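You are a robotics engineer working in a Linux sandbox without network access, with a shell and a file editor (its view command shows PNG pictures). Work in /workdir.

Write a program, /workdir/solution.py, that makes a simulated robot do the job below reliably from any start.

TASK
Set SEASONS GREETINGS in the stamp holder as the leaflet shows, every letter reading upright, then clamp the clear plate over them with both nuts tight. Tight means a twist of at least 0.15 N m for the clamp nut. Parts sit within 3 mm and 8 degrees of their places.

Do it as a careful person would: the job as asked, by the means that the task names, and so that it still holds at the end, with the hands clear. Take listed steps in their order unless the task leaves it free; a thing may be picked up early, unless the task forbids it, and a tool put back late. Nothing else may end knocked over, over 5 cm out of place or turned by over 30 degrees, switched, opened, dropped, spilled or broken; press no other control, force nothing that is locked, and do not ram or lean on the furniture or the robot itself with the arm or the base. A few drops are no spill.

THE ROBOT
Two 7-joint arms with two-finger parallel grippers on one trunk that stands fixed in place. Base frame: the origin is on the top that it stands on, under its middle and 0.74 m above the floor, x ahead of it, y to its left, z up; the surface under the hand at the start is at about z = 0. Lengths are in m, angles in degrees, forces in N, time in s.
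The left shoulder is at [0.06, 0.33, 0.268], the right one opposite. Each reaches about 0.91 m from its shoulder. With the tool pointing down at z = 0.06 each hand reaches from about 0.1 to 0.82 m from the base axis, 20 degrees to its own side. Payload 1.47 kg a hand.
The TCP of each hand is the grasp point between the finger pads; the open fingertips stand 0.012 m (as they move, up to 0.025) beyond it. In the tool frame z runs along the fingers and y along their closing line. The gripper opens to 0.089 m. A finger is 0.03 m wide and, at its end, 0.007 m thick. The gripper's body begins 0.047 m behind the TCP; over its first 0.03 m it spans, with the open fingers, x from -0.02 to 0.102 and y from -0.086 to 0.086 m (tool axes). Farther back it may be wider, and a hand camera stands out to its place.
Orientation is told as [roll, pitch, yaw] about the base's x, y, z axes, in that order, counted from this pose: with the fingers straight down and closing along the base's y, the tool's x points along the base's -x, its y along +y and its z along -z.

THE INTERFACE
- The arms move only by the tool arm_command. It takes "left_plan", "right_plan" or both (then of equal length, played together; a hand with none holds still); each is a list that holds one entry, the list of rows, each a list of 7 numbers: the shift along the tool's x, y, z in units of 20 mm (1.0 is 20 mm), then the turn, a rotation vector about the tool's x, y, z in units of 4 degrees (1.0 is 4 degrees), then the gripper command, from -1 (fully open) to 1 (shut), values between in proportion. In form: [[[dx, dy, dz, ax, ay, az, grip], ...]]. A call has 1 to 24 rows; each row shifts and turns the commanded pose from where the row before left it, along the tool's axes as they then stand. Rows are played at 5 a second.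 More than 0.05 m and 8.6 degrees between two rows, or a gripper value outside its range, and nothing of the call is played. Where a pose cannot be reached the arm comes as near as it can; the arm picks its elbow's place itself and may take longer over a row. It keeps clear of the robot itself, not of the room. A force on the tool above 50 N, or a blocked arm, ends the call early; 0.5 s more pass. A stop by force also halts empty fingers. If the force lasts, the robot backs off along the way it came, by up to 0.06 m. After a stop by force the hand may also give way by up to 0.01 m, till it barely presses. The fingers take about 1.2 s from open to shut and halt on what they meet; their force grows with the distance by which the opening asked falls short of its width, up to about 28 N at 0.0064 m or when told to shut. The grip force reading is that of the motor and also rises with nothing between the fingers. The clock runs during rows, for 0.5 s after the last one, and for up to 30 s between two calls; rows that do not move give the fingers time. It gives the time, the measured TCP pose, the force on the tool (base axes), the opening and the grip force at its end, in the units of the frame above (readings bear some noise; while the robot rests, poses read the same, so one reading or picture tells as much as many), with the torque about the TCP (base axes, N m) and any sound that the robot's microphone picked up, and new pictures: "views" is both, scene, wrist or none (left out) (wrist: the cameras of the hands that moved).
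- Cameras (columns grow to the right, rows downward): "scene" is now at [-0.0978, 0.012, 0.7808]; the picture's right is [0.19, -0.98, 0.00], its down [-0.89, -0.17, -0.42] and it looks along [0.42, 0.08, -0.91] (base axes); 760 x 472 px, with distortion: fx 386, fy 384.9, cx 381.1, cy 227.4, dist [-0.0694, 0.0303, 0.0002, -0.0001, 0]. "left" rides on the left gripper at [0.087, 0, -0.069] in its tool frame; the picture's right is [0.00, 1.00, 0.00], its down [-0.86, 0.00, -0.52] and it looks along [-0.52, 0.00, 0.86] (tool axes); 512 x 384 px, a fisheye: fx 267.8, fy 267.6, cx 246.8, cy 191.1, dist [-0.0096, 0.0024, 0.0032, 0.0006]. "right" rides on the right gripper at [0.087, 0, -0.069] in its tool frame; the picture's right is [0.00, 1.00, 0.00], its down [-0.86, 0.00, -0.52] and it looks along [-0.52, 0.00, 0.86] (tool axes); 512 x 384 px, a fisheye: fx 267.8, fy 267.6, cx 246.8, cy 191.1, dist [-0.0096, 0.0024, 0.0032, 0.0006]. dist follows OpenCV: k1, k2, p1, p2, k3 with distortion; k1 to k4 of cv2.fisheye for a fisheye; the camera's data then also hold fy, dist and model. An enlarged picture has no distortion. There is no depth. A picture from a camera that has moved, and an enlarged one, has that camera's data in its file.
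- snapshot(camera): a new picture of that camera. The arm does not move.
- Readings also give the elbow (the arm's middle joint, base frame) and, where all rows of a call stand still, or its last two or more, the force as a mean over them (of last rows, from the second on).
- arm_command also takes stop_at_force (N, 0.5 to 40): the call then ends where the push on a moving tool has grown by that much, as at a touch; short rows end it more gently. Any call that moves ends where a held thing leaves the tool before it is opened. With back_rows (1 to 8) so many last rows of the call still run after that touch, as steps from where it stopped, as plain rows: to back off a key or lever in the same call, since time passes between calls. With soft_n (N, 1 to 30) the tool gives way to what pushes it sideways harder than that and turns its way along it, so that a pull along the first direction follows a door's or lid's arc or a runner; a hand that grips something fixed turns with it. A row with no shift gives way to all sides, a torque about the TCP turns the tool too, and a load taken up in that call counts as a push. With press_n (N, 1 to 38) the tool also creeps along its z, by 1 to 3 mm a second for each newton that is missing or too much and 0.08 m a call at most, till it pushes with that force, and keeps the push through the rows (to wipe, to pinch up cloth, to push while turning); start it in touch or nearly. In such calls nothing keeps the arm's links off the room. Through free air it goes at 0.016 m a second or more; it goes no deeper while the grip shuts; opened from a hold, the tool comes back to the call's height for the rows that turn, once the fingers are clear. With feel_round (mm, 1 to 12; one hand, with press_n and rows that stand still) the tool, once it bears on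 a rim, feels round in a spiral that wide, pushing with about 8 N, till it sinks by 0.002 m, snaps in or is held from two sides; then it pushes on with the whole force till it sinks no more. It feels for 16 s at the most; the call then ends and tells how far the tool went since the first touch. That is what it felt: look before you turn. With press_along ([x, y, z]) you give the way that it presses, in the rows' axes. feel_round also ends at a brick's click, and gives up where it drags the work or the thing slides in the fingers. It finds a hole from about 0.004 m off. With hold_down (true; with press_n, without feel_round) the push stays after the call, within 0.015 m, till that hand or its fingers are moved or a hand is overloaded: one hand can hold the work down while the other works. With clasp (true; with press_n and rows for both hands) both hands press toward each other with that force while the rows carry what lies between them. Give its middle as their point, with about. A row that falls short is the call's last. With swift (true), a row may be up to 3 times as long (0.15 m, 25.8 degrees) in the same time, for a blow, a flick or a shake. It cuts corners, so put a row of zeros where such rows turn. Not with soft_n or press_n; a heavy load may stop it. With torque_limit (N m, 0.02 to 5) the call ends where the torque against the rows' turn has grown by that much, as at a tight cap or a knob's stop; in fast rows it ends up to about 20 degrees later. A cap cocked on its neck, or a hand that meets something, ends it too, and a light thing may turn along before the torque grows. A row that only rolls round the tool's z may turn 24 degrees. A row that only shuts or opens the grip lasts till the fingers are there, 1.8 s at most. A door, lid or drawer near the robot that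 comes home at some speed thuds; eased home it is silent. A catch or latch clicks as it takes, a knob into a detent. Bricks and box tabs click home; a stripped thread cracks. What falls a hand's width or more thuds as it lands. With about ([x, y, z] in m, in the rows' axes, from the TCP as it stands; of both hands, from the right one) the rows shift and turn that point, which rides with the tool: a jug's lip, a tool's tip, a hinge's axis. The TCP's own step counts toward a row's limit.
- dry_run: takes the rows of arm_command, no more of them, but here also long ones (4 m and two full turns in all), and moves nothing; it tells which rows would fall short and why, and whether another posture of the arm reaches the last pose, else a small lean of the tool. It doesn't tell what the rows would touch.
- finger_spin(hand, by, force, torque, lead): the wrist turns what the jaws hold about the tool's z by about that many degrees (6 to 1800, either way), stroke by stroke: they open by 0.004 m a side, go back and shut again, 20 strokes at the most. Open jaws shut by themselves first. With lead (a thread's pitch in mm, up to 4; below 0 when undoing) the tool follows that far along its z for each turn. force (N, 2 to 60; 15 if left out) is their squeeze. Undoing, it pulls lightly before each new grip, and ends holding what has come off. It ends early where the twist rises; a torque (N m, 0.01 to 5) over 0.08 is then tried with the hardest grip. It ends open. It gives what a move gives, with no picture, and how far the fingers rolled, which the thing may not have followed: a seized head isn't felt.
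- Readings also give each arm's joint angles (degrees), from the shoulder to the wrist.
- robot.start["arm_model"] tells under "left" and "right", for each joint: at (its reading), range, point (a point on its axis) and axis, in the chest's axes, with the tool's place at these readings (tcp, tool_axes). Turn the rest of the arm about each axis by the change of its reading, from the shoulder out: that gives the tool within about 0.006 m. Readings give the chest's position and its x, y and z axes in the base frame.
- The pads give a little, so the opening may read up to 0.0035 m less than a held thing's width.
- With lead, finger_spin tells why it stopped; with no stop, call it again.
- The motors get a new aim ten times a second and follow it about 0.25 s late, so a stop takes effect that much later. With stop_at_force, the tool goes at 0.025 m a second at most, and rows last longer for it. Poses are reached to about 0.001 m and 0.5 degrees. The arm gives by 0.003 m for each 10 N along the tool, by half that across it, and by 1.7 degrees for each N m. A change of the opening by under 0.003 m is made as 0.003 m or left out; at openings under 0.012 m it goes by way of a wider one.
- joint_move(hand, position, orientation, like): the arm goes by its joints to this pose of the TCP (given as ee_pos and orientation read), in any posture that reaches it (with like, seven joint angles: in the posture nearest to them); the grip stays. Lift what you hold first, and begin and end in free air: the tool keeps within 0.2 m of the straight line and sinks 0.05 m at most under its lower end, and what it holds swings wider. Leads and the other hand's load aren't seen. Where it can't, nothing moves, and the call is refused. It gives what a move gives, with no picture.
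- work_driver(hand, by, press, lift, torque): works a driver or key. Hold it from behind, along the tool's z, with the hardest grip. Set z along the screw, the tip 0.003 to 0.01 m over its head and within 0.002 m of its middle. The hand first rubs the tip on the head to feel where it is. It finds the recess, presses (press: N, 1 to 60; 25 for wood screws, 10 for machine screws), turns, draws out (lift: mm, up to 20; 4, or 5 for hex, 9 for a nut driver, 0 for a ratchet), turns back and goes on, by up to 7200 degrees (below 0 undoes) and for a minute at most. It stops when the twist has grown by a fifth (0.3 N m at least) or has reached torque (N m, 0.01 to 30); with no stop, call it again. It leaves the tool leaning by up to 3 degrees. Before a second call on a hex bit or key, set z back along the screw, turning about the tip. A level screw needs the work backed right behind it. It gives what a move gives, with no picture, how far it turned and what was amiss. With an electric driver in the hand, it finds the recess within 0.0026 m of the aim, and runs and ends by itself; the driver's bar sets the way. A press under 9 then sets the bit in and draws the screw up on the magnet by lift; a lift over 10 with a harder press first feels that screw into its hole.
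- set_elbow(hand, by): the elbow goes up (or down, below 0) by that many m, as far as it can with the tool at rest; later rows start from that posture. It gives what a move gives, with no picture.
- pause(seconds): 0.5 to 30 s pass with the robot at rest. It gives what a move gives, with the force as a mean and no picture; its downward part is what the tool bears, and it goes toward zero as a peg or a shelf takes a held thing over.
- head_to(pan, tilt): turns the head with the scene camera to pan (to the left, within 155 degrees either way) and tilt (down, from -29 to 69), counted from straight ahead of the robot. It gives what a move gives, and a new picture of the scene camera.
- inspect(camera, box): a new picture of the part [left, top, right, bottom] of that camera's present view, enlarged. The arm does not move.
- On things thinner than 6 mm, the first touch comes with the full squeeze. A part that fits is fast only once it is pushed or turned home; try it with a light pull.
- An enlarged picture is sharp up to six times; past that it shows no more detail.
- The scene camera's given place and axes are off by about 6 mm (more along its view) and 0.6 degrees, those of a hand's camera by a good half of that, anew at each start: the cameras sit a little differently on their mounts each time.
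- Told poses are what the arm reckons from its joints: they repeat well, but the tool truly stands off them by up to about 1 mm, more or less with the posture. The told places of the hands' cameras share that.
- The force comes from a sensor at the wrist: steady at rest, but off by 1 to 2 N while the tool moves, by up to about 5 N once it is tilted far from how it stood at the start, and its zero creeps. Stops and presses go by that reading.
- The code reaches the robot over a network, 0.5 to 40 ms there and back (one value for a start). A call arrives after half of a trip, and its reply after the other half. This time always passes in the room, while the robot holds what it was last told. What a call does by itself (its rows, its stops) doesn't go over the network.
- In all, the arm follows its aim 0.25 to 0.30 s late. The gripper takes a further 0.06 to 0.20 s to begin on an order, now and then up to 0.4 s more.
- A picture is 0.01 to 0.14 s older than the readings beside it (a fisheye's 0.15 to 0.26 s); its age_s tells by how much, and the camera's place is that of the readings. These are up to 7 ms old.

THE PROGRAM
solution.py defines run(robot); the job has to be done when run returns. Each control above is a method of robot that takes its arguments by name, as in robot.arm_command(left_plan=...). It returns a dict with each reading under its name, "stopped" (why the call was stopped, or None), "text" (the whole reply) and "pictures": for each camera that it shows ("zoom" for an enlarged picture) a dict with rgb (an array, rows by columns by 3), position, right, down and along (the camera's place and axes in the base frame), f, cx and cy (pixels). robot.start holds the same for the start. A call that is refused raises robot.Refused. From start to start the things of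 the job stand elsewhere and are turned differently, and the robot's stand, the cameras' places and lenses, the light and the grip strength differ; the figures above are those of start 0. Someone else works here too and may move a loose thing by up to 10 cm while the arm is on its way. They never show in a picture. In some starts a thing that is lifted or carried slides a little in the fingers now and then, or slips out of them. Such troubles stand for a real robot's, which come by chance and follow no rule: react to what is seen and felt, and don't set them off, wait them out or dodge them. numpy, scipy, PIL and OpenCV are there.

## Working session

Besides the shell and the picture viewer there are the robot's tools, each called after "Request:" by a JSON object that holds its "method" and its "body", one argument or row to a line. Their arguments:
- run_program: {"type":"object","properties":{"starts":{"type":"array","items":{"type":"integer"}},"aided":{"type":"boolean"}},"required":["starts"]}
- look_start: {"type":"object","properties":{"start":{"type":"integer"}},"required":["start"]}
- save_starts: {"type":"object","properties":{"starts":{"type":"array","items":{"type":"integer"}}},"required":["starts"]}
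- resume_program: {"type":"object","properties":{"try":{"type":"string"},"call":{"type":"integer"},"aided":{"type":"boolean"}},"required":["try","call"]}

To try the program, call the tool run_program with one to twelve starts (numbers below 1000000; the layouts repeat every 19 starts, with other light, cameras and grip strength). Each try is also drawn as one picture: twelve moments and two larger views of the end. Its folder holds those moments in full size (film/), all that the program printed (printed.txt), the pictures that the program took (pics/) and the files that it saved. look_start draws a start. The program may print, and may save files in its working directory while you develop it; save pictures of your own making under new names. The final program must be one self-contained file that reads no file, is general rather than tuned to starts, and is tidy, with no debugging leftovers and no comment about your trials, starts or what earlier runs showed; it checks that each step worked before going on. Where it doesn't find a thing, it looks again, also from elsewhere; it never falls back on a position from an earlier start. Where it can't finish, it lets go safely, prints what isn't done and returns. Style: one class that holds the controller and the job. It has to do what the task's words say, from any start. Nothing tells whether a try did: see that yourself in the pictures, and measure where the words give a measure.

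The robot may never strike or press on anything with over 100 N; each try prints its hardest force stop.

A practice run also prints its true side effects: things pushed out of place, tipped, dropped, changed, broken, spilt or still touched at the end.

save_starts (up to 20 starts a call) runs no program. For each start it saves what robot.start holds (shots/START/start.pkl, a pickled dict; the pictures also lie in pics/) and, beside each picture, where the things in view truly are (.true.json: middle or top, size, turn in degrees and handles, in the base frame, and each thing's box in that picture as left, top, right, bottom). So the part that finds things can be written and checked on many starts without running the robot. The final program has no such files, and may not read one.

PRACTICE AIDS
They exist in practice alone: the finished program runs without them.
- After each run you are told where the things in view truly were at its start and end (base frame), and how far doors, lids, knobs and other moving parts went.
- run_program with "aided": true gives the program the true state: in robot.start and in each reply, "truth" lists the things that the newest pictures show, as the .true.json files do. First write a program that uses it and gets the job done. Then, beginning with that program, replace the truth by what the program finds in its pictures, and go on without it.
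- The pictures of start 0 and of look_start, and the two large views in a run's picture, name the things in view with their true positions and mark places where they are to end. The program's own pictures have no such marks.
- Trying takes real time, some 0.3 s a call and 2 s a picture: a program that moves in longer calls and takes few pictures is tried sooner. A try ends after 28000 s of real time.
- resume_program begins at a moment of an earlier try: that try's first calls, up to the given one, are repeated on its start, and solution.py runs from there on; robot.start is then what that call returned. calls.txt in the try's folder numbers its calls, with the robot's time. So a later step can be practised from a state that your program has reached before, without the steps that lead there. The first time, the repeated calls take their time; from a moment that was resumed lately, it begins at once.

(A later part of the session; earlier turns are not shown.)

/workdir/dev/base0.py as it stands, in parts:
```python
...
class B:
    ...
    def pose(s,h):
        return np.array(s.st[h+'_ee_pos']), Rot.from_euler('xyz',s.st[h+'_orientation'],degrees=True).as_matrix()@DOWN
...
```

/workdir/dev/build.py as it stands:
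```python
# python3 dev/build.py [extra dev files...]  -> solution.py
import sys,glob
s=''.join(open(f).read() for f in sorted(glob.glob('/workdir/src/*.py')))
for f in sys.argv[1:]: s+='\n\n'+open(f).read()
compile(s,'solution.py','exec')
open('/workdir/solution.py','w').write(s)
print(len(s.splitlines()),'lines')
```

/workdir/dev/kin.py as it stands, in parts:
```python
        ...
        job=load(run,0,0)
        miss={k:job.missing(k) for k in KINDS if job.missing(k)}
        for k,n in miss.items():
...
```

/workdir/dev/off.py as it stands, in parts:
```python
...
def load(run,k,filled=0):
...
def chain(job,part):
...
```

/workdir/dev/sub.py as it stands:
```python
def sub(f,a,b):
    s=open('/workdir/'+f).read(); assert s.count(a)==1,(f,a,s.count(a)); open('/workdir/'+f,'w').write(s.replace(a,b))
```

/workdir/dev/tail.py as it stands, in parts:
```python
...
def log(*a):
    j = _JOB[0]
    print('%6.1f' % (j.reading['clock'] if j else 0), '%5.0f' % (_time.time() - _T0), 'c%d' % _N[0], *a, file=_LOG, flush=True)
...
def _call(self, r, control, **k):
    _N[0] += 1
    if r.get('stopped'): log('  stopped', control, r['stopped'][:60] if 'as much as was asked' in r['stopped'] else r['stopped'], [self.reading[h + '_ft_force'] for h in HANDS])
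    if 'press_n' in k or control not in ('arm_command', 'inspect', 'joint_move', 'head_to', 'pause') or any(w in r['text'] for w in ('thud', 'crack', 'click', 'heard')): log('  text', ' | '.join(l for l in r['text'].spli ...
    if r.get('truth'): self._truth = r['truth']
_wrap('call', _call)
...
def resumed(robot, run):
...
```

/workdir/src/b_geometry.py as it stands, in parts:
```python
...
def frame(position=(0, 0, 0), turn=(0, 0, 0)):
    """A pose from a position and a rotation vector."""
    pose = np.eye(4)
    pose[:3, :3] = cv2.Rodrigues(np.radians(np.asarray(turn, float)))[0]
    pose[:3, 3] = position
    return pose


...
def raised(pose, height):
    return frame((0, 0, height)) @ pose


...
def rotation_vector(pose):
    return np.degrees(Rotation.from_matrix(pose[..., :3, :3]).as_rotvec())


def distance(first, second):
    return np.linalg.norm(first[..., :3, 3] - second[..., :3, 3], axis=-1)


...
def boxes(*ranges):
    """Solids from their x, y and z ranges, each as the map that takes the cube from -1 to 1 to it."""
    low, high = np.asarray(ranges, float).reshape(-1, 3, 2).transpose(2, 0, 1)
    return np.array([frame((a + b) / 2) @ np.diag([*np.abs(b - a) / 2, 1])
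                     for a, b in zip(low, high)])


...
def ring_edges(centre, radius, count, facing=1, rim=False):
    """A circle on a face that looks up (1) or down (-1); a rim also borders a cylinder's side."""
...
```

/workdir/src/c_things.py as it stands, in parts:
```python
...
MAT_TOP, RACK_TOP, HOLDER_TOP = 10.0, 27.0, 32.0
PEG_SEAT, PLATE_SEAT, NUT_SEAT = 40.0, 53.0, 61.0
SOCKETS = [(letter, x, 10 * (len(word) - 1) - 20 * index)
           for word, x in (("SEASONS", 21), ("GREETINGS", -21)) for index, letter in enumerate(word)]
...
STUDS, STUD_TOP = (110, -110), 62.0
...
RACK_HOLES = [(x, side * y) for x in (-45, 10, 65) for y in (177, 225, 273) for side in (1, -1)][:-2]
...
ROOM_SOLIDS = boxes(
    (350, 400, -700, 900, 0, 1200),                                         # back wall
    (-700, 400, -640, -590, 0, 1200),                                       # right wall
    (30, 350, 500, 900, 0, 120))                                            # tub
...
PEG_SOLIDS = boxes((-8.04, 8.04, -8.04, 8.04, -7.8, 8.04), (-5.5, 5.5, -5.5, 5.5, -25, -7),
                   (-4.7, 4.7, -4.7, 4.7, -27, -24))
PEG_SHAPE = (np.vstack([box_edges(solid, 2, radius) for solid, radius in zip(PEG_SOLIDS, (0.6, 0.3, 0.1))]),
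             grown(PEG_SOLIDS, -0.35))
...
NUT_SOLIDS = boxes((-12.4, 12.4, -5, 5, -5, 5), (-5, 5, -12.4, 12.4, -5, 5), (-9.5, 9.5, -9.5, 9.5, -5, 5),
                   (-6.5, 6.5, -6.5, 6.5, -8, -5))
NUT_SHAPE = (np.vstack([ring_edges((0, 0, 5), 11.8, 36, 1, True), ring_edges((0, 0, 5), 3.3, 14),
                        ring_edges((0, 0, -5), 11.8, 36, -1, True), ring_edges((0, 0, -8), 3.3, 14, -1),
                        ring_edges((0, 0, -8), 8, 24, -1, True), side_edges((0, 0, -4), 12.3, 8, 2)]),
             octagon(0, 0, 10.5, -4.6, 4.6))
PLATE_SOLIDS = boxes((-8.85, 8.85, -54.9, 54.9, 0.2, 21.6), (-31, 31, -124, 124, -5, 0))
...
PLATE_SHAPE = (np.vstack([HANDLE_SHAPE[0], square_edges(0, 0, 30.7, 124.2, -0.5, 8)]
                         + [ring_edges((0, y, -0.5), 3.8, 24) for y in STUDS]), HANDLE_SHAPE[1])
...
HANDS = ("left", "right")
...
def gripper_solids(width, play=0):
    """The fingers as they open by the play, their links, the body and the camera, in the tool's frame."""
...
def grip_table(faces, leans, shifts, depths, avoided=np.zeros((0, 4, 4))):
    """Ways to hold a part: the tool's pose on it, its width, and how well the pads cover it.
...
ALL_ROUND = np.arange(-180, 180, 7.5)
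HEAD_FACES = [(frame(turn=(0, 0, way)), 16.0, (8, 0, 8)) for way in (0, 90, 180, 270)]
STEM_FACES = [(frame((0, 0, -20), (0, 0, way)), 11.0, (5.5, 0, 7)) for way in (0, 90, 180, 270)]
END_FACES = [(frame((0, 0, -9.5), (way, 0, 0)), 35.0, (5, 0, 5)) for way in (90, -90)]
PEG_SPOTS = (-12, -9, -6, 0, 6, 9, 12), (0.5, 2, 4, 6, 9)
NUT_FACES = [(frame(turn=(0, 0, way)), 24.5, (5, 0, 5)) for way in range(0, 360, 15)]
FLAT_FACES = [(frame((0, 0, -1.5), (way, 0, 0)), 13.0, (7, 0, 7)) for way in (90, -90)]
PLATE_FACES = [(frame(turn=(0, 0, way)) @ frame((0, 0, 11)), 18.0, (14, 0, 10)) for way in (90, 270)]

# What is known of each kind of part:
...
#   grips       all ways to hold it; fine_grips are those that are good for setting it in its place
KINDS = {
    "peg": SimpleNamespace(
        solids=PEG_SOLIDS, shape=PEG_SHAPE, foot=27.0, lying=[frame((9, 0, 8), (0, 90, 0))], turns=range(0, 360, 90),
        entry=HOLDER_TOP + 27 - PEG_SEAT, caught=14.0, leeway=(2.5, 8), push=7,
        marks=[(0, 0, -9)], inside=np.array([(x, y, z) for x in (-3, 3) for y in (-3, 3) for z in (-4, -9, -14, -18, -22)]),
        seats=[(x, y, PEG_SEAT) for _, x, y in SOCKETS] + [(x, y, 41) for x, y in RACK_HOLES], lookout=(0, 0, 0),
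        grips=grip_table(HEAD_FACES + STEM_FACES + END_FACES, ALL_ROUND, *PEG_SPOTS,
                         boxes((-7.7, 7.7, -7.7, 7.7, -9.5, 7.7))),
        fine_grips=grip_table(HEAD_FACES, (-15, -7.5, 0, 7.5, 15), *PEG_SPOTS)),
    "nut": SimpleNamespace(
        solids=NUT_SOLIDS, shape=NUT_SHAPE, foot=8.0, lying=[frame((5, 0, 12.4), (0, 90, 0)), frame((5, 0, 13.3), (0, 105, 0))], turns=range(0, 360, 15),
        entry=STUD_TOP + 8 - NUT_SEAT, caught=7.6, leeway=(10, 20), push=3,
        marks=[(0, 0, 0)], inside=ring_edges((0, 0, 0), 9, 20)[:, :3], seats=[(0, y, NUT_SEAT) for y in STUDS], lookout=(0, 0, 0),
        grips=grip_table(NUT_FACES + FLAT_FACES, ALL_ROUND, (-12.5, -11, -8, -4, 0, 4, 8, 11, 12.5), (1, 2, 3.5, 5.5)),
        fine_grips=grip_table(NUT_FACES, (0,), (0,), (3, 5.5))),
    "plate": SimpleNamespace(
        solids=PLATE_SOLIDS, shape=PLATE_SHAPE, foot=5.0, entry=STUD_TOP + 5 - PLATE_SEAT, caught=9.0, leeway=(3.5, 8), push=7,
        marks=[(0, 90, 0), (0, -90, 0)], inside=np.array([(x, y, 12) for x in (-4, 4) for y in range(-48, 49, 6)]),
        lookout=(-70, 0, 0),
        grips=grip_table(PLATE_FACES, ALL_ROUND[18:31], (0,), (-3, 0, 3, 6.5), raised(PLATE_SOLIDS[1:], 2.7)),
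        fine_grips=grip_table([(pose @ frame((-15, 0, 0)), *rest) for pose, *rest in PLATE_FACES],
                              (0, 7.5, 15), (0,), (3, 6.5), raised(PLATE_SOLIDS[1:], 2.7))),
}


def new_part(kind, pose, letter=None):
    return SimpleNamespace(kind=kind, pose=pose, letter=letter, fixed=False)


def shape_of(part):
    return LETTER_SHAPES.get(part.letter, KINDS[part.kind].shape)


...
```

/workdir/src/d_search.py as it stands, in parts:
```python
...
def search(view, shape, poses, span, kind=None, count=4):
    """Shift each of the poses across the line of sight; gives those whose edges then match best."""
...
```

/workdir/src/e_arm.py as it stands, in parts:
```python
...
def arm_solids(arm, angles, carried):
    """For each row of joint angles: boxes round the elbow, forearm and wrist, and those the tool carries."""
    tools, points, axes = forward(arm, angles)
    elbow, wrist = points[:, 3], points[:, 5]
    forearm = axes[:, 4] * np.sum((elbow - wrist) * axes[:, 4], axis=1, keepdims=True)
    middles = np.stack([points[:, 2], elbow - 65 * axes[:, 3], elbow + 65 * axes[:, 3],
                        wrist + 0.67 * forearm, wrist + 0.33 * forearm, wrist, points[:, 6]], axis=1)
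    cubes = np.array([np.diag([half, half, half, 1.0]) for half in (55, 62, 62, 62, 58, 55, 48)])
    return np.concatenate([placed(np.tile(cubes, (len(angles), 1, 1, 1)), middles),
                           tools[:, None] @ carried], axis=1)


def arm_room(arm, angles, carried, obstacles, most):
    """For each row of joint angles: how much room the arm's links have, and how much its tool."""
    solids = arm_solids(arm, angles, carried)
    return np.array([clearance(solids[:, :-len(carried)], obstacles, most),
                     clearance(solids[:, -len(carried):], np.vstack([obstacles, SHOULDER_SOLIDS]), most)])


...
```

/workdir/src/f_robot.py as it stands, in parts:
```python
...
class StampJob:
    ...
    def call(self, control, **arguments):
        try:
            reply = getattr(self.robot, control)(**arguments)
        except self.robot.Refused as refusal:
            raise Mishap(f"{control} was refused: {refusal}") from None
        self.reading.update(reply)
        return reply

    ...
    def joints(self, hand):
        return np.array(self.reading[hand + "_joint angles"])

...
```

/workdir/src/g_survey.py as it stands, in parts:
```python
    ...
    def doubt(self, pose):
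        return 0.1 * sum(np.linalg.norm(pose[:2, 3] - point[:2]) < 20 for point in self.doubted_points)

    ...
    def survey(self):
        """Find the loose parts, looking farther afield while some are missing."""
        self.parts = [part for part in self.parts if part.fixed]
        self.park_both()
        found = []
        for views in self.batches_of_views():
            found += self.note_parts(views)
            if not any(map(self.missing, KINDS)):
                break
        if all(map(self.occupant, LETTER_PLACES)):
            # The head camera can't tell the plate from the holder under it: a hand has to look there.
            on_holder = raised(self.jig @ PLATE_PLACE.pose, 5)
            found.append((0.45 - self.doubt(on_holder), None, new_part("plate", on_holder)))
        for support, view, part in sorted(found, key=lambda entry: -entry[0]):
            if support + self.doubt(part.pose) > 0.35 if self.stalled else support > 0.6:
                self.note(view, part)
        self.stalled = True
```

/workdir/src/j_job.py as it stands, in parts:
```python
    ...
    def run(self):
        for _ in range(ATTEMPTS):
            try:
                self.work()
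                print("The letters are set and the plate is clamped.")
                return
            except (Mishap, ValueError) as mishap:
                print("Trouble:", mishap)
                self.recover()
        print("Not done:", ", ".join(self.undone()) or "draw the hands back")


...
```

View /workdir/scratch/a.png

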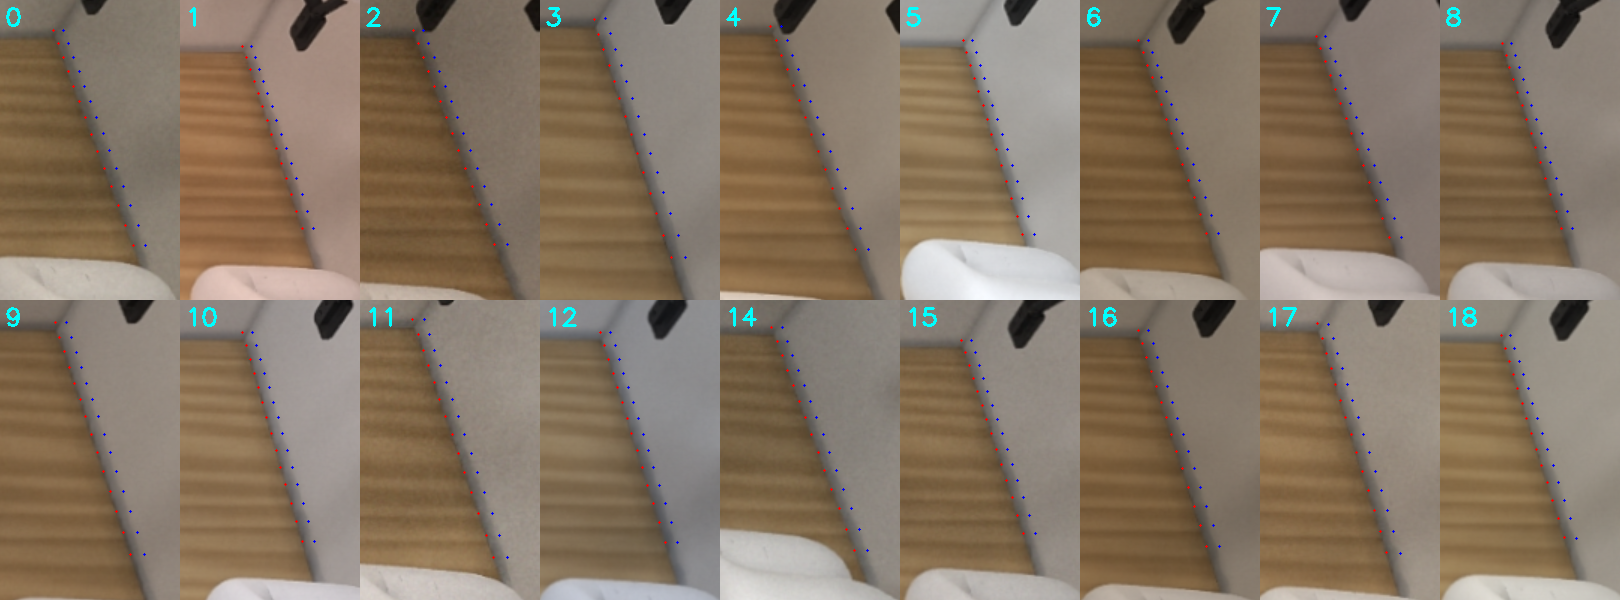

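```bash
cd /workdir; sed -n 263,270p runs/035_start67/calls.txt; cat > dev/x9.py <<'E'
def run(robot):
    job = resumed(robot, '035_start67')
    def tell(r): log(r['stopped'], job.joints('right'), job.reading['right_elbow'], [l for l in r['text'].split('\n') if 'hardest' in l])
    tell(job.call('pause', seconds=1))
    job.openings['right'] = 26
    for k in range(3):
        tell(job.call('arm_command', right_plan=[[[0, 0, 0, 0, 0, 0, 1 - 52 / 89]] * 2]))
    e = np.array(job.reading['right_elbow']) * 1e3 - (-60, 0, 780)
    job.call('head_to', pan=float(np.degrees(np.arctan2(e[1], e[0]))), tilt=float(np.degrees(np.arctan2(-e[2], np.hypot(*e[:2])))))
E
python3 dev/build.py dev/tail.py dev/x9.py
```

```text
263 333.2 s inspect
264 336.7 s joint_move
265 338.9 s joint_move
266 340.4 s arm_command
267 342.6 s arm_command
268 344.6 s joint_move
269 344.6 s inspect
270 344.7 s inspect
1919 lines
```

Request:
{"method": "resume_program", "body": {
  "try": "035_start67",
  "call": 265
}}

```text
start 67: the program ran to its end; ended at 347 s after 6 calls; force stops 0; side effects: none; picture: runs/038_start67/film.png
truly, at the start (base frame, m): peg letter s middle [0.506, 0.25, 0.028], turned 75.0 degrees; peg letter e middle [0.299, 0.394, 0.028], turned -171.0 degrees; peg letter a middle [0.36, -0.197, 0.028], turned -38.0 degrees; peg letter s middle [0.455, 0.243, 0.028], turned 22.0 degrees; peg letter o middle [0.487, -0.17, 0.028], turned 51.0 degrees; peg letter n middle [0.416, -0.203, 0.028], turned -39.0 degrees; peg letter s middle [0.418, -0.041, 0.028], turned -17.0 degrees; peg letter g middle [0.371, 0.425, 0.028], turned -96.0 degrees; peg letter r middle [0.449, 0.201, 0.028], turned -79.0 degrees; peg letter e middle [0.283, -0.179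, 0.028], turned -36.0 degrees; peg letter e middle [0.484, 0.408, 0.028], turned -15.0 degrees; peg letter t middle [0.455, 0.335, 0.032], turned 180.0 degrees; peg letter i middle [0.476, 0.053, 0.028], turned -41.0 degrees; peg letter n middle [0.301, 0.356, 0.028], turned -67.0 degrees; peg letter g middle [0.345, -0.115, 0.032], turned -90.0 degrees; peg letter s middle [0.503, 0.138, 0.028], turned -14.0 degrees
truly, at the end (base frame, m): peg letter s middle [0.506, 0.25, 0.028], turned 75.0 degrees; peg letter e middle [0.37, 0.151, 0.031], turned -90.0 degrees; peg letter a middle [0.411, 0.13, 0.031], turned -90.0 degrees; peg letter s middle [0.411, 0.11, 0.031], turned -90.0 degrees; peg letter o middle [0.411, 0.09, 0.031], turned 90.0 degrees; peg letter n middle [0.411, 0.07, 0.031], turned -89.0 degrees; peg letter s middle [0.411, 0.051, 0.031], turned -90.0 degrees; peg letter g middle [0.371, 0.425, 0.028], turned -96.0 degrees; peg letter r middle [0.37, 0.17, 0.031], turned -90.0 degrees; peg letter e middle [0.283, -0.179, 0.028], turned -36.0 degrees; peg letter e middle [0.412, 0.151, 0.031], turned -91.0 degrees; peg letter t middle [0.455, 0.335, 0.032], turned -180.0 degrees; peg letter i middle [0.476, 0.053, 0.028], turned -41.0 degrees; peg letter n middle [0.301, 0.356, 0.028], turned -67.0 degrees; peg letter g middle [0.37, 0.19, 0.031], turned -90.0 degrees; peg letter s middle [0.411, 0.17, 0.031], turned -90.0 degrees
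```

```bash
cd /workdir; cut -c1-260 runs/038_start67/log.txt; ls runs/038_start67/pics; cp $(ls runs/038_start67/pics/*scene.png | tail -1) scratch/a.png
```

```text
   0.0     0 c0 begin 19:20:14
 342.0   309 c1 None [ 26.  -28.    7.5 165.8   5.1  42.2  64.3] [-0.0249, -0.3641, 0.5511] ['hardest press of base, trunk or arm so far: 53 N']
 342.9   309 c2 None [ 26.  -28.    7.5 165.8   5.1  42.2  64.3] [-0.0249, -0.3641, 0.5511] ['hardest press of base, trunk or arm so far: 53 N']
 343.9   310 c3 None [ 26.  -28.    7.5 165.8   5.1  42.2  64.3] [-0.0249, -0.3641, 0.5511] ['hardest press of base, trunk or arm so far: 53 N']
 344.9   311 c4 None [ 26.  -28.    7.5 165.8   5.1  42.2  64.3] [-0.0249, -0.3641, 0.5511] ['hardest press of base, trunk or arm so far: 53 N']
308_scene.json
308_scene.png
```

View /workdir/scratch/a.png

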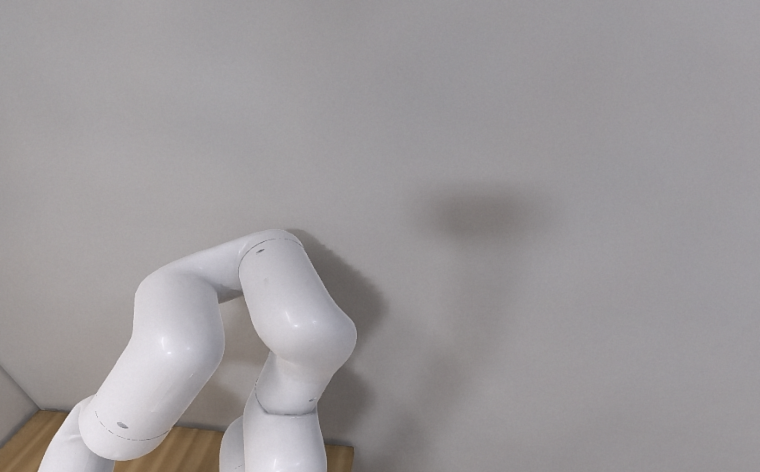

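```bash
cd /workdir; python3 - <<'E'
exec(open('dev/sub.py').read())
sub('src/e_arm.py','''    elbow, wrist = points[:, 3], points[:, 5]
''','''    elbow, wrist, outward = points[:, 3], points[:, 5], axes[:, 3] * np.sign(arm.points[0, 1])
''')
sub('src/e_arm.py','elbow - 65 * axes[:, 3], elbow + 65 * axes[:, 3],','elbow - 30 * outward, elbow + 70 * outward,')
sub('src/e_arm.py','(55, 62, 62, 62, 58, 55, 48)','(55, 55, 70, 62, 58, 55, 48)')
s=open('dev/tail.py').read()
s=s.replace("    if r.get('truth'): self._truth","""    if getattr(self, 'leaflet', None) is not None and control != 'inspect':
        for h in HANDS:
            room = arm_room(self.arms[h], self.joints(h)[None], gripper_solids(20), self.jig @ ROOM_SOLIDS, 30).min()
            if room < 0: log('  NEAR WALL', h, round(room), self.joints(h))
    if r.get('truth'): self._truth""")
open('dev/tail.py','w').write(s)
E
python3 dev/build.py dev/tail.py; export OMP_NUM_THREADS=1; (python3 dev/kin.py 035_start62 035_start68 035_start79 035_start57 035_start61 034_start58 034_start59 034_start63 034_start74 > /tmp/o0 2>&1 & python3 dev/kin.py 035_start66 035_start67 035_start69 035_start72 035_start73 035_start83 034_start65 034_start71 035_start75 > /tmp/o1 2>&1; wait); cat /tmp/o0 /tmp/o1 | grep -v FINAL
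```

```text
1912 lines
035_start62 layout 5 {} OK 43s swings 82
     r aside peg[503, -243, 8] t180 37/52->[382, -196, 35] t90
     r aside peg[382, -196, 35] t90 45/45->[378, -188, 54] t0
     l aside nut[239, -61, 18] t0 0/0->[235, -135, 18] t0
     l aside nut[190, -24, 18] t0 0/0->[425, 46, 18] t0
     l aside plate[137, 142, 4] t11 18/15->[230, 60, 22] t0
035_start68 layout 11 {} OK 36s swings 75
     l aside T[306, 322, 37] t0 0/0->[378, 259, 54] t0
     r aside plate[164, -138, 16] t15 16/15->[230, 10, 22] t0
     r aside nut[137, 43, 8] t0 0/0->[205, 45, 18] t0
     l aside nut[171, 146, 13] t46 46/0->[235, -115, 18] t0
035_start79 layout 3 {} OK 29s swings 86
     l aside peg[265, 424, 8] t91 38/52->[427, 261, 54] t0
     l aside nut[219, -148, 10] t27 3/30->[255, -125, 18] t0
     r aside nut[220, 330, 13] t89 2/60->[305, 45, 21] t30
035_start57 layout 0 {} OK 31s swings 76
     r aside plate[146, 188, 14] t2 13/15->[230, 10, 22] t0
     l aside nut[133, -22, 8] t0 8/7->[205, -25, 18] t0
     l aside nut[119, -156, 8] t0 7/7->[378, 259, 35] t0
035_start61 layout 4 {} OK 28s swings 75
     r aside peg[474, 328, 9] t87 50/38->[305, -5, 37] t0
     l aside nut[221, -294, 12] t42 5/38->[372, 161, 35] t0
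034_start58 layout 1 {} OK 35s swings 81
     l aside peg[558, 360, 8] t90 0/0->[377, 253, 35] t90
     l aside peg[377, 253, 35] t90 38/52->[475, 105, 37] t0
     r aside peg[570, -188, 8] t90 8/8->[435, -193, 35] t90
     r aside peg[435, -193, 35] t90 45/45->[427, -189, 54] t0
034_start59 layout 2 {} FAIL no nut could be brought to its place 114s swings 72
     r aside peg[528, 82, 12] t83 31/6->[280, 77, 18] t90
     l aside peg[280, 77, 18] t90 38/52->[475, 75, 37] t0
     l aside peg[472, 268, 18] t89 52/38->[475, 75, 37] t0
034_start63 layout 6 {} OK 18s swings 71
     l aside peg[569, 293, 8] t180 30/60->[427, 268, 35] t90
     l aside peg[427, 268, 35] t90 45/45->[305, -25, 37] t0
034_start74 layout 17 {} OK 35s swings 81
     r aside E[282, 356, 37] t0 7/7->[285, 95, 37] t0
     l aside peg[592, 239, 8] t90 36/37->[423, 269, 35] t90
     l aside peg[423, 269, 35] t90 45/45->[285, -75, 37] t0
     r aside nut[219, 302, 11] t24 2/23->[373, -141, 35] t0
035_start66 layout 9 {} OK 56s swings 82
     r aside peg[552, -200, 8] t92 2/0->[432, -181, 35] t90
     r aside peg[432, -181, 35] t90 53/37->[427, -189, 54] t0
     r aside peg[470, -305, 9] t87 27/60->[427, -141, 54] t0
     r aside peg[298, -320, 8] t88 2/0->[372, -198, 35] t90
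     r aside peg[372, -198, 35] t90 45/45->[372, -189, 54] t0
035_start67 layout 10 {'nut': 1} OK 19s swings 73
035_start69 layout 12 {} OK 30s swings 83
     r aside peg[550, -186, 8] t90 2/0->[428, -180, 35] t90
     r aside peg[428, -180, 35] t90 52/38->[373, -141, 54] t0
     r aside nut[216, 176, 8] t0 0/0->[475, -35, 18] t0
035_start72 layout 15 {} OK 33s swings 82
     r aside peg[535, 4, 21] t53 29/23->[435, -145, 35] t90
     r aside peg[435, -145, 35] t90 45/45->[427, -140, 54] t0
     l aside peg[270, 438, 8] t180 38/53->[432, 270, 35] t90
     l aside peg[432, 270, 35] t90 45/45->[295, -64, 37] t0
035_start73 layout 16 {} OK 29s swings 70
     l aside nut[221, -129, 13] t47 5/45->[255, -125, 18] t0
035_start83 layout 7 {} OK 37s swings 72
     r aside peg[485, -22, 20] t52 7/45->[323, -238, 54] t0
     r aside nut[82, 68, 8] t0 23/22->[205, 45, 18] t0
     l aside nut[170, -254, 10] t25 6/30->[235, -115, 18] t0
034_start65 layout 8 {} OK 21s swings 71
     l aside peg[536, 136, 21] t50 9/45->[285, -65, 37] t0
     l aside peg[373, 442, 8] t90 38/53->[285, -65, 37] t0
034_start71 layout 14 {} OK 53s swings 80
     l aside peg[457, 207, 8] t90 0/0->[336, 214, 35] t90
     l aside peg[336, 214, 35] t90 45/45->[375, -65, 37] t0
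     r aside peg[453, 269, 8] t89 52/38->[328, -241, 54] t0
     l aside nut[91, -53, 8] t0 22/23->[155, -55, 18] t0
     l aside nut[56, 96, 8] t0 38/37->[328, 161, 35] t0
035_start75 layout 18 {} FAIL no G could be brought to its place 46s swings 54
     r aside peg[533, -137, 22] t46 37/11->[436, -146, 35] t90
     r aside peg[436, -146, 35] t90 45/45->[428, -141, 54] t0
```

```bash
cd /workdir; for r in 034_start59 033_start40 031_start21; do echo == $r; grep "plan nut\|measure nut\|survey" runs/$r/log.txt | head -9 | sed 's/survey.*\(nut([^)]*)\).*\(nut([^)]*)\).*/survey \1 \2/' | cut -c1-150; done; cat > /tmp/m3.py <<'E'
exec(open('/workdir/dev/off.py').read())
job=load('034_start59',0,0)
job.parts=[p for p in job.parts if p.kind=='nut']
for p in job.parts: print(p.pose[:3,3],rotation_vector(p.pose),p.pose[:3,2]); chain(job,p)
E
python3 /tmp/m3.py
```

```text
== 034_start59
  47.8    83 c43 survey nut(216,-201,13 t90) nut(171,-120,8)
 572.8   688 c381 plan nut ('left', None, [171.0, -120.0, 8.0], 'tilt 0/0', [0.0, -0.0, 21.5], 'FINAL')
 579.9   697 c386 measure nut None [ 170.53 -119.95    8.1 ] [-0.  -0.   0.1] tilt 0 
 579.9   698 c386 plan nut ('left', None, [171.0, -120.0, 8.0], 'tilt 0/0', [0.0, -0.0, 21.5], 'FINAL')
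 712.2   900 c400 measure nut None [389.88  69.81  61.17] [-0.   0.  75.5] tilt 0 
 712.2   910 c400 plan nut ('right', None, [216.0, -201.0, 13.0], 'tilt 20/60', [-8.0, -0.0, 23.5], ('aside', [285.0, -165.0, 21.0], 30))
 730.3   924 c405 measure nut None [ 216.42 -200.69   12.36] [ 69.8 -68.5 -68.5] tilt 90 
 730.3   929 c405 plan nut ('right', None, [216.0, -201.0, 12.0], 'tilt 15/60', [-8.0, -0.0, 23.5], ('aside', [285.0, -165.0, 21.0], 30))
 751.1   952 c418 measure nut None [ 285.22 -171.44   18.05] [ -0.   0. 165.] tilt 0 
== 033_start40
  49.3    82 c43 survey nut(216,-201,13 t90) nut(171,-120,8)
 140.3   213 c86 survey nut(217,-201,13 t90) nut(171,-120,8)
 140.3   285 c95 survey nut(216,-201,13 t90) nut(171,-120,8)
 140.3   372 c104 survey nut(216,-201,13 t90) nut(171,-120,8)
 140.3   491 c113 survey nut(216,-201,13 t90) nut(171,-120,8)
 140.3   624 c122 survey nut(217,-201,13 t90) nut(171,-120,8)
 140.3   744 c131 survey nut(216,-201,13 t89) nut(171,-120,8)
 140.3   866 c140 survey nut(216,-201,13 t90) nut(171,-120,8)
 140.3   989 c149 survey nut(216,-201,13 t90) nut(171,-120,8)
== 031_start21
  49.0    82 c43 survey nut(171,-120,8) nut(217,-201,13 t90)
 257.9   350 c191 survey nut(217,-201,13 t90) nut(171,-120,8)
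 479.7   620 c334 survey nut(171,-120,8) nut(217,-201,13 t90)
 479.7   651 c343 survey nut(217,-201,13 t89) nut(171,-120,8)
 479.7   685 c352 survey nut(217,-201,13 t90) nut(171,-120,8)
 479.7   729 c361 survey nut(217,-201,13 t90) nut(171,-120,8)
 479.7   761 c370 survey nut(217,-201,13 t90) nut(171,-120,8)
 479.7   786 c379 survey nut(217,-201,13 t89) nut(171,-120,8)
 479.7   806 c388 survey nut(171,-120,8) nut(217,-201,13 t89)
[ 170.9 -120.3    8. ] [ 0.1  0.2 -0. ] [ 0. -0.  1.]
nut None [ 170.9 -120.3    8. ] t0: l w24 0/0 [ 285. -165.] t0 2s
[ 219.  -202.3    9.5] [156.8  28.6  10.4] [ 0.2 -0.3 -0.9]
nut None [ 219.  -202.3    9.5] t158: NONE 29s
```

```bash
cd /workdir; python3 - <<'E'
s=open('dev/kin.py').read()
s=s.replace("        miss={k:","""        ms=[re.search(r' measure (\\w+) (\\w+) \\[(.*?)\\] \\[(.*?)\\]',l) for l in open('/workdir/runs/%s/log.txt'%run)]
        ms=[(m[1],frame(np.array(m[3].split(),float),np.array(m[4].split(),float))) for m in ms if m]
        for p in job.parts:
            if p.letter is None: p.pose=next((q for k,q in ms if k==p.kind and distance(q,p.pose)<14),p.pose)
        miss={k:""")
open('dev/kin.py','w').write(s)
E
export OMP_NUM_THREADS=1; (python3 dev/kin.py 034_start59 035_start79 035_start68 034_start74 > /tmp/o0 2>&1 & python3 dev/kin.py 035_start75 035_start62 035_start73 035_start83 > /tmp/o1 2>&1; wait); cat /tmp/o0 /tmp/o1 | grep -v FINAL; ls runs | grep -E "start(13|32|51|70)$"
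```

```text
034_start59 layout 2 {} OK 41s swings 83
     r aside peg[528, 82, 12] t83 31/6->[280, 77, 18] t90
     l aside peg[280, 77, 18] t90 38/52->[475, 75, 37] t0
     l aside peg[472, 268, 18] t90 53/38->[475, 75, 37] t0
     r aside nut[216, -201, 12] t90 15/60->[285, -165, 21] t30
035_start79 layout 3 {} OK 26s swings 82
     l aside peg[265, 424, 8] t90 38/52->[427, 261, 54] t0
     l aside nut[219, -147, 12] t30 11/22->[255, -125, 18] t0
     r aside nut[218, 335, 13] t23 3/22->[372, -141, 35] t0
035_start68 layout 11 {} OK 25s swings 76
     l aside T[306, 322, 37] t0 0/0->[378, 259, 54] t0
     r aside plate[163, -138, 15] t13 14/8->[230, 10, 22] t0
     r aside nut[137, 43, 8] t0 0/0->[205, 45, 18] t0
     r aside nut[171, 146, 12] t43 3/45->[205, 45, 18] t0
034_start74 layout 17 {} OK 35s swings 85
     r aside E[282, 356, 37] t0 7/7->[285, 95, 37] t0
     l aside peg[592, 238, 8] t90 52/53->[281, -147, 18] t90
     r aside peg[281, -147, 18] t90 37/53->[475, -55, 37] t0
     r aside nut[220, 302, 12] t25 3/22->[373, -141, 35] t0
035_start75 layout 18 {} OK 72s swings 84
     r aside peg[533, -137, 24] t45 1/45->[428, -141, 54] t0
     l aside peg[535, -161, 8] t90 37/38->[428, 270, 35] t90
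     l aside peg[428, 270, 35] t90 45/45->[285, -65, 37] t0
     r aside nut[138, 182, 8] t0 15/15->[255, 95, 21] t30
035_start62 layout 5 {} OK 30s swings 82
     r aside peg[503, -246, 8] t180 37/52->[382, -196, 35] t90
     r aside peg[382, -196, 35] t90 45/45->[378, -188, 54] t0
     l aside nut[239, -59, 18] t0 0/0->[235, -135, 18] t0
     l aside nut[190, -23, 18] t0 0/0->[425, 46, 18] t0
     l aside plate[137, 142, 4] t11 18/15->[230, 60, 22] t0
035_start73 layout 16 {} OK 15s swings 62
     l aside nut[221, -129, 14] t48 11/37->[373, 261, 35] t0
035_start83 layout 7 {} OK 27s swings 72
     r aside peg[482, -22, 22] t52 7/45->[323, -238, 54] t0
     r aside nut[82, 67, 8] t0 22/22->[205, 45, 18] t0
     l aside nut[170, -252, 11] t25 5/30->[235, -115, 18] t0
031_start32
```

```bash
cd /workdir; cat > /tmp/e5.py <<'E'
exec(open('dev/sub.py').read())
s=open('src/c_things.py').read()
a=s.index('KINDS = {'); b=s.index('def new_part')
s=s[:a]+'''KINDS = {
    "peg": SimpleNamespace(
        solids=PEG_SOLIDS, shape=PEG_SHAPE, foot=27.0, turns=range(0, 360, 90),
        lying=[frame((9, 0, 8), (0, 90, 0))],
        entry=HOLDER_TOP + 27 - PEG_SEAT, caught=14.0, leeway=(2.5, 8), push=7,
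        marks=[(0, 0, -9)], lookout=(0, 0, 0),
        inside=np.array(list(itertools.product((-3, 3), (-3, 3), (-4, -9, -14, -18, -22)))),
        seats=[(x, y, PEG_SEAT) for _, x, y in SOCKETS] + [(x, y, 41) for x, y in RACK_HOLES],
        grips=grip_table(HEAD_FACES + STEM_FACES + END_FACES, ALL_ROUND, *PEG_SPOTS,
                         boxes((-7.7, 7.7, -7.7, 7.7, -9.5, 7.7))),
        fine_grips=grip_table(HEAD_FACES, (-15, -7.5, 0, 7.5, 15), *PEG_SPOTS)),
    "nut": SimpleNamespace(
        solids=NUT_SOLIDS, shape=NUT_SHAPE, foot=8.0, turns=range(0, 360, 15),
        lying=[frame((5, 0, 12.4), (0, 90, 0)), frame((5, 0, 13.3), (0, 105, 0))],
        entry=STUD_TOP + 8 - NUT_SEAT, caught=7.6, leeway=(10, 20), push=3,
        marks=[(0, 0, 0)], lookout=(0, 0, 0),
        inside=ring_edges((0, 0, 0), 9, 20)[:, :3],
        seats=[(0, y, NUT_SEAT) for y in STUDS],
        grips=grip_table(NUT_FACES + FLAT_FACES, ALL_ROUND, *NUT_SPOTS),
        fine_grips=grip_table(NUT_FACES, (0,), (0,), (3, 5.5))),
    "plate": SimpleNamespace(
        solids=PLATE_SOLIDS, shape=PLATE_SHAPE,
        entry=STUD_TOP + 5 - PLATE_SEAT, caught=9.0, leeway=(3.5, 8), push=7,
        marks=[(0, 90, 0), (0, -90, 0)], lookout=(-70, 0, 0),
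        inside=np.array(list(itertools.product((-4, 4), range(-48, 49, 6), (12,)))),
        grips=grip_table(HANDLE_FACES, np.arange(-45, 46, 7.5), (0,), (-3, 0, 3, 6.5), OVER_PLATE),
        fine_grips=grip_table([(pose @ frame((-15, 0, 0)), *rest) for pose, *rest in HANDLE_FACES],
                              (0, 7.5, 15), (0,), (3, 6.5), OVER_PLATE)),
}


'''+s[b:]
open('src/c_things.py','w').write(s)
sub('src/c_things.py','''PLATE_FACES = [(frame(turn=(0, 0, way)) @ frame((0, 0, 11)), 18.0, (14, 0, 10)) for way in (90, 270)]
''','''NUT_SPOTS = (-12.5, -11, -8, -4, 0, 4, 8, 11, 12.5), (1, 2, 3.5, 5.5)
HANDLE_FACES = [(frame(turn=(0, 0, way)) @ frame((0, 0, 11)), 18.0, (14, 0, 10)) for way in (90, 270)]
OVER_PLATE = raised(PLATE_SOLIDS[1:], 2.7)
''')
sub('src/g_survey.py','''            if support + self.doubt(part.pose) > 0.35 if self.stalled else support > 0.6:
''','''            if support > 0.6 or (self.stalled and support + self.doubt(part.pose) > 0.35):
''')
sub('src/j_job.py','except (Mishap, ValueError) as mishap','except (Mishap, ValueError, cv2.error) as mishap')
E
python3 /tmp/e5.py; awk 'length>116{print FILENAME":"FNR": "length": "$0}' src/*.py
```

```text
src/d_pictures.py:10: 121:     pose[:3, :3] = Rotation.from_matrix(np.transpose([picture[axis] for axis in ("right", "down", "along")])).as_matrix()
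src/d_search.py:38: 120:     return SimpleNamespace(**{**vars(view), "image": image, "f": view.f * scale, "centre": view.centre * scale + shift})
src/d_search.py:120: 125:         poses = [pose for height in (0, -4, 4, -8, 8) for pose in turned_about(raised(guess, height), (0, -1.5, 1.5, -3, 3))]
src/d_search.py:134: 117:     outer, inner = (np.c_[rim[:, :2] + away * rim[:, 2:], np.zeros(len(rim)), np.ones(len(rim))] for away in (4, -4))
src/e_arm.py:116: 117:     grips, tried = (grid.ravel() for grid in np.meshgrid(np.flatnonzero(np.isfinite(merit)), np.arange(len(firsts))))
src/f_robot.py:59: 118:         return np.vstack([TRUNK_SOLIDS, self.jig @ JIG_SOLIDS, self.jig @ ROOM_SOLIDS, self.leaflet @ LEAFLET_SOLIDS])
src/f_robot.py:144: 120:         """Bring one hand to rest at a pose, at last straight down by the descent, with the other one out of its way."""
src/f_robot.py:165: 118:         blockers = [self.tool(camera) @ grown(gripper_solids(self.width(camera))[:4], 0.3)] if camera in HANDS else []
src/g_survey.py:53: 124:         mount, jig = calibrate(views, HOLDER_SHAPE, seen, self.jig, (5, 5, 5, 0.6, 0.6, 0.6), (20, 20, 0.01, 0.01, 0.01, 3))
src/g_survey.py:111: 118:         for xs, ys in (((130, 315, 500), (-320, 0, 320)), ((0, 680), (-320, 0, 320)), ((130, 315, 500), (-570, 600))):
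src/h_plan.py:55: 121:         angles, slack, room = angles.reshape(4, -1, 7), slack.reshape(4, -1).min(axis=0), room.reshape(4, -1).min(axis=0)
src/h_plan.py:81: 118:             plan = self.plan(part, [pose for goal in slanting for pose in turned_about(goal, kind.turns)], kind.grips)
src/i_handle.py:111: 117:         view.blockers = np.vstack([view.blockers, grown(pose @ kind.solids[:1 if part.kind == "plate" else 3], 0.5)])
src/j_job.py:122: 125:         return [f"set the {place.letter or place.kind}" for place in open_places] + ["tighten the nuts"] * (not self.clamped)
```

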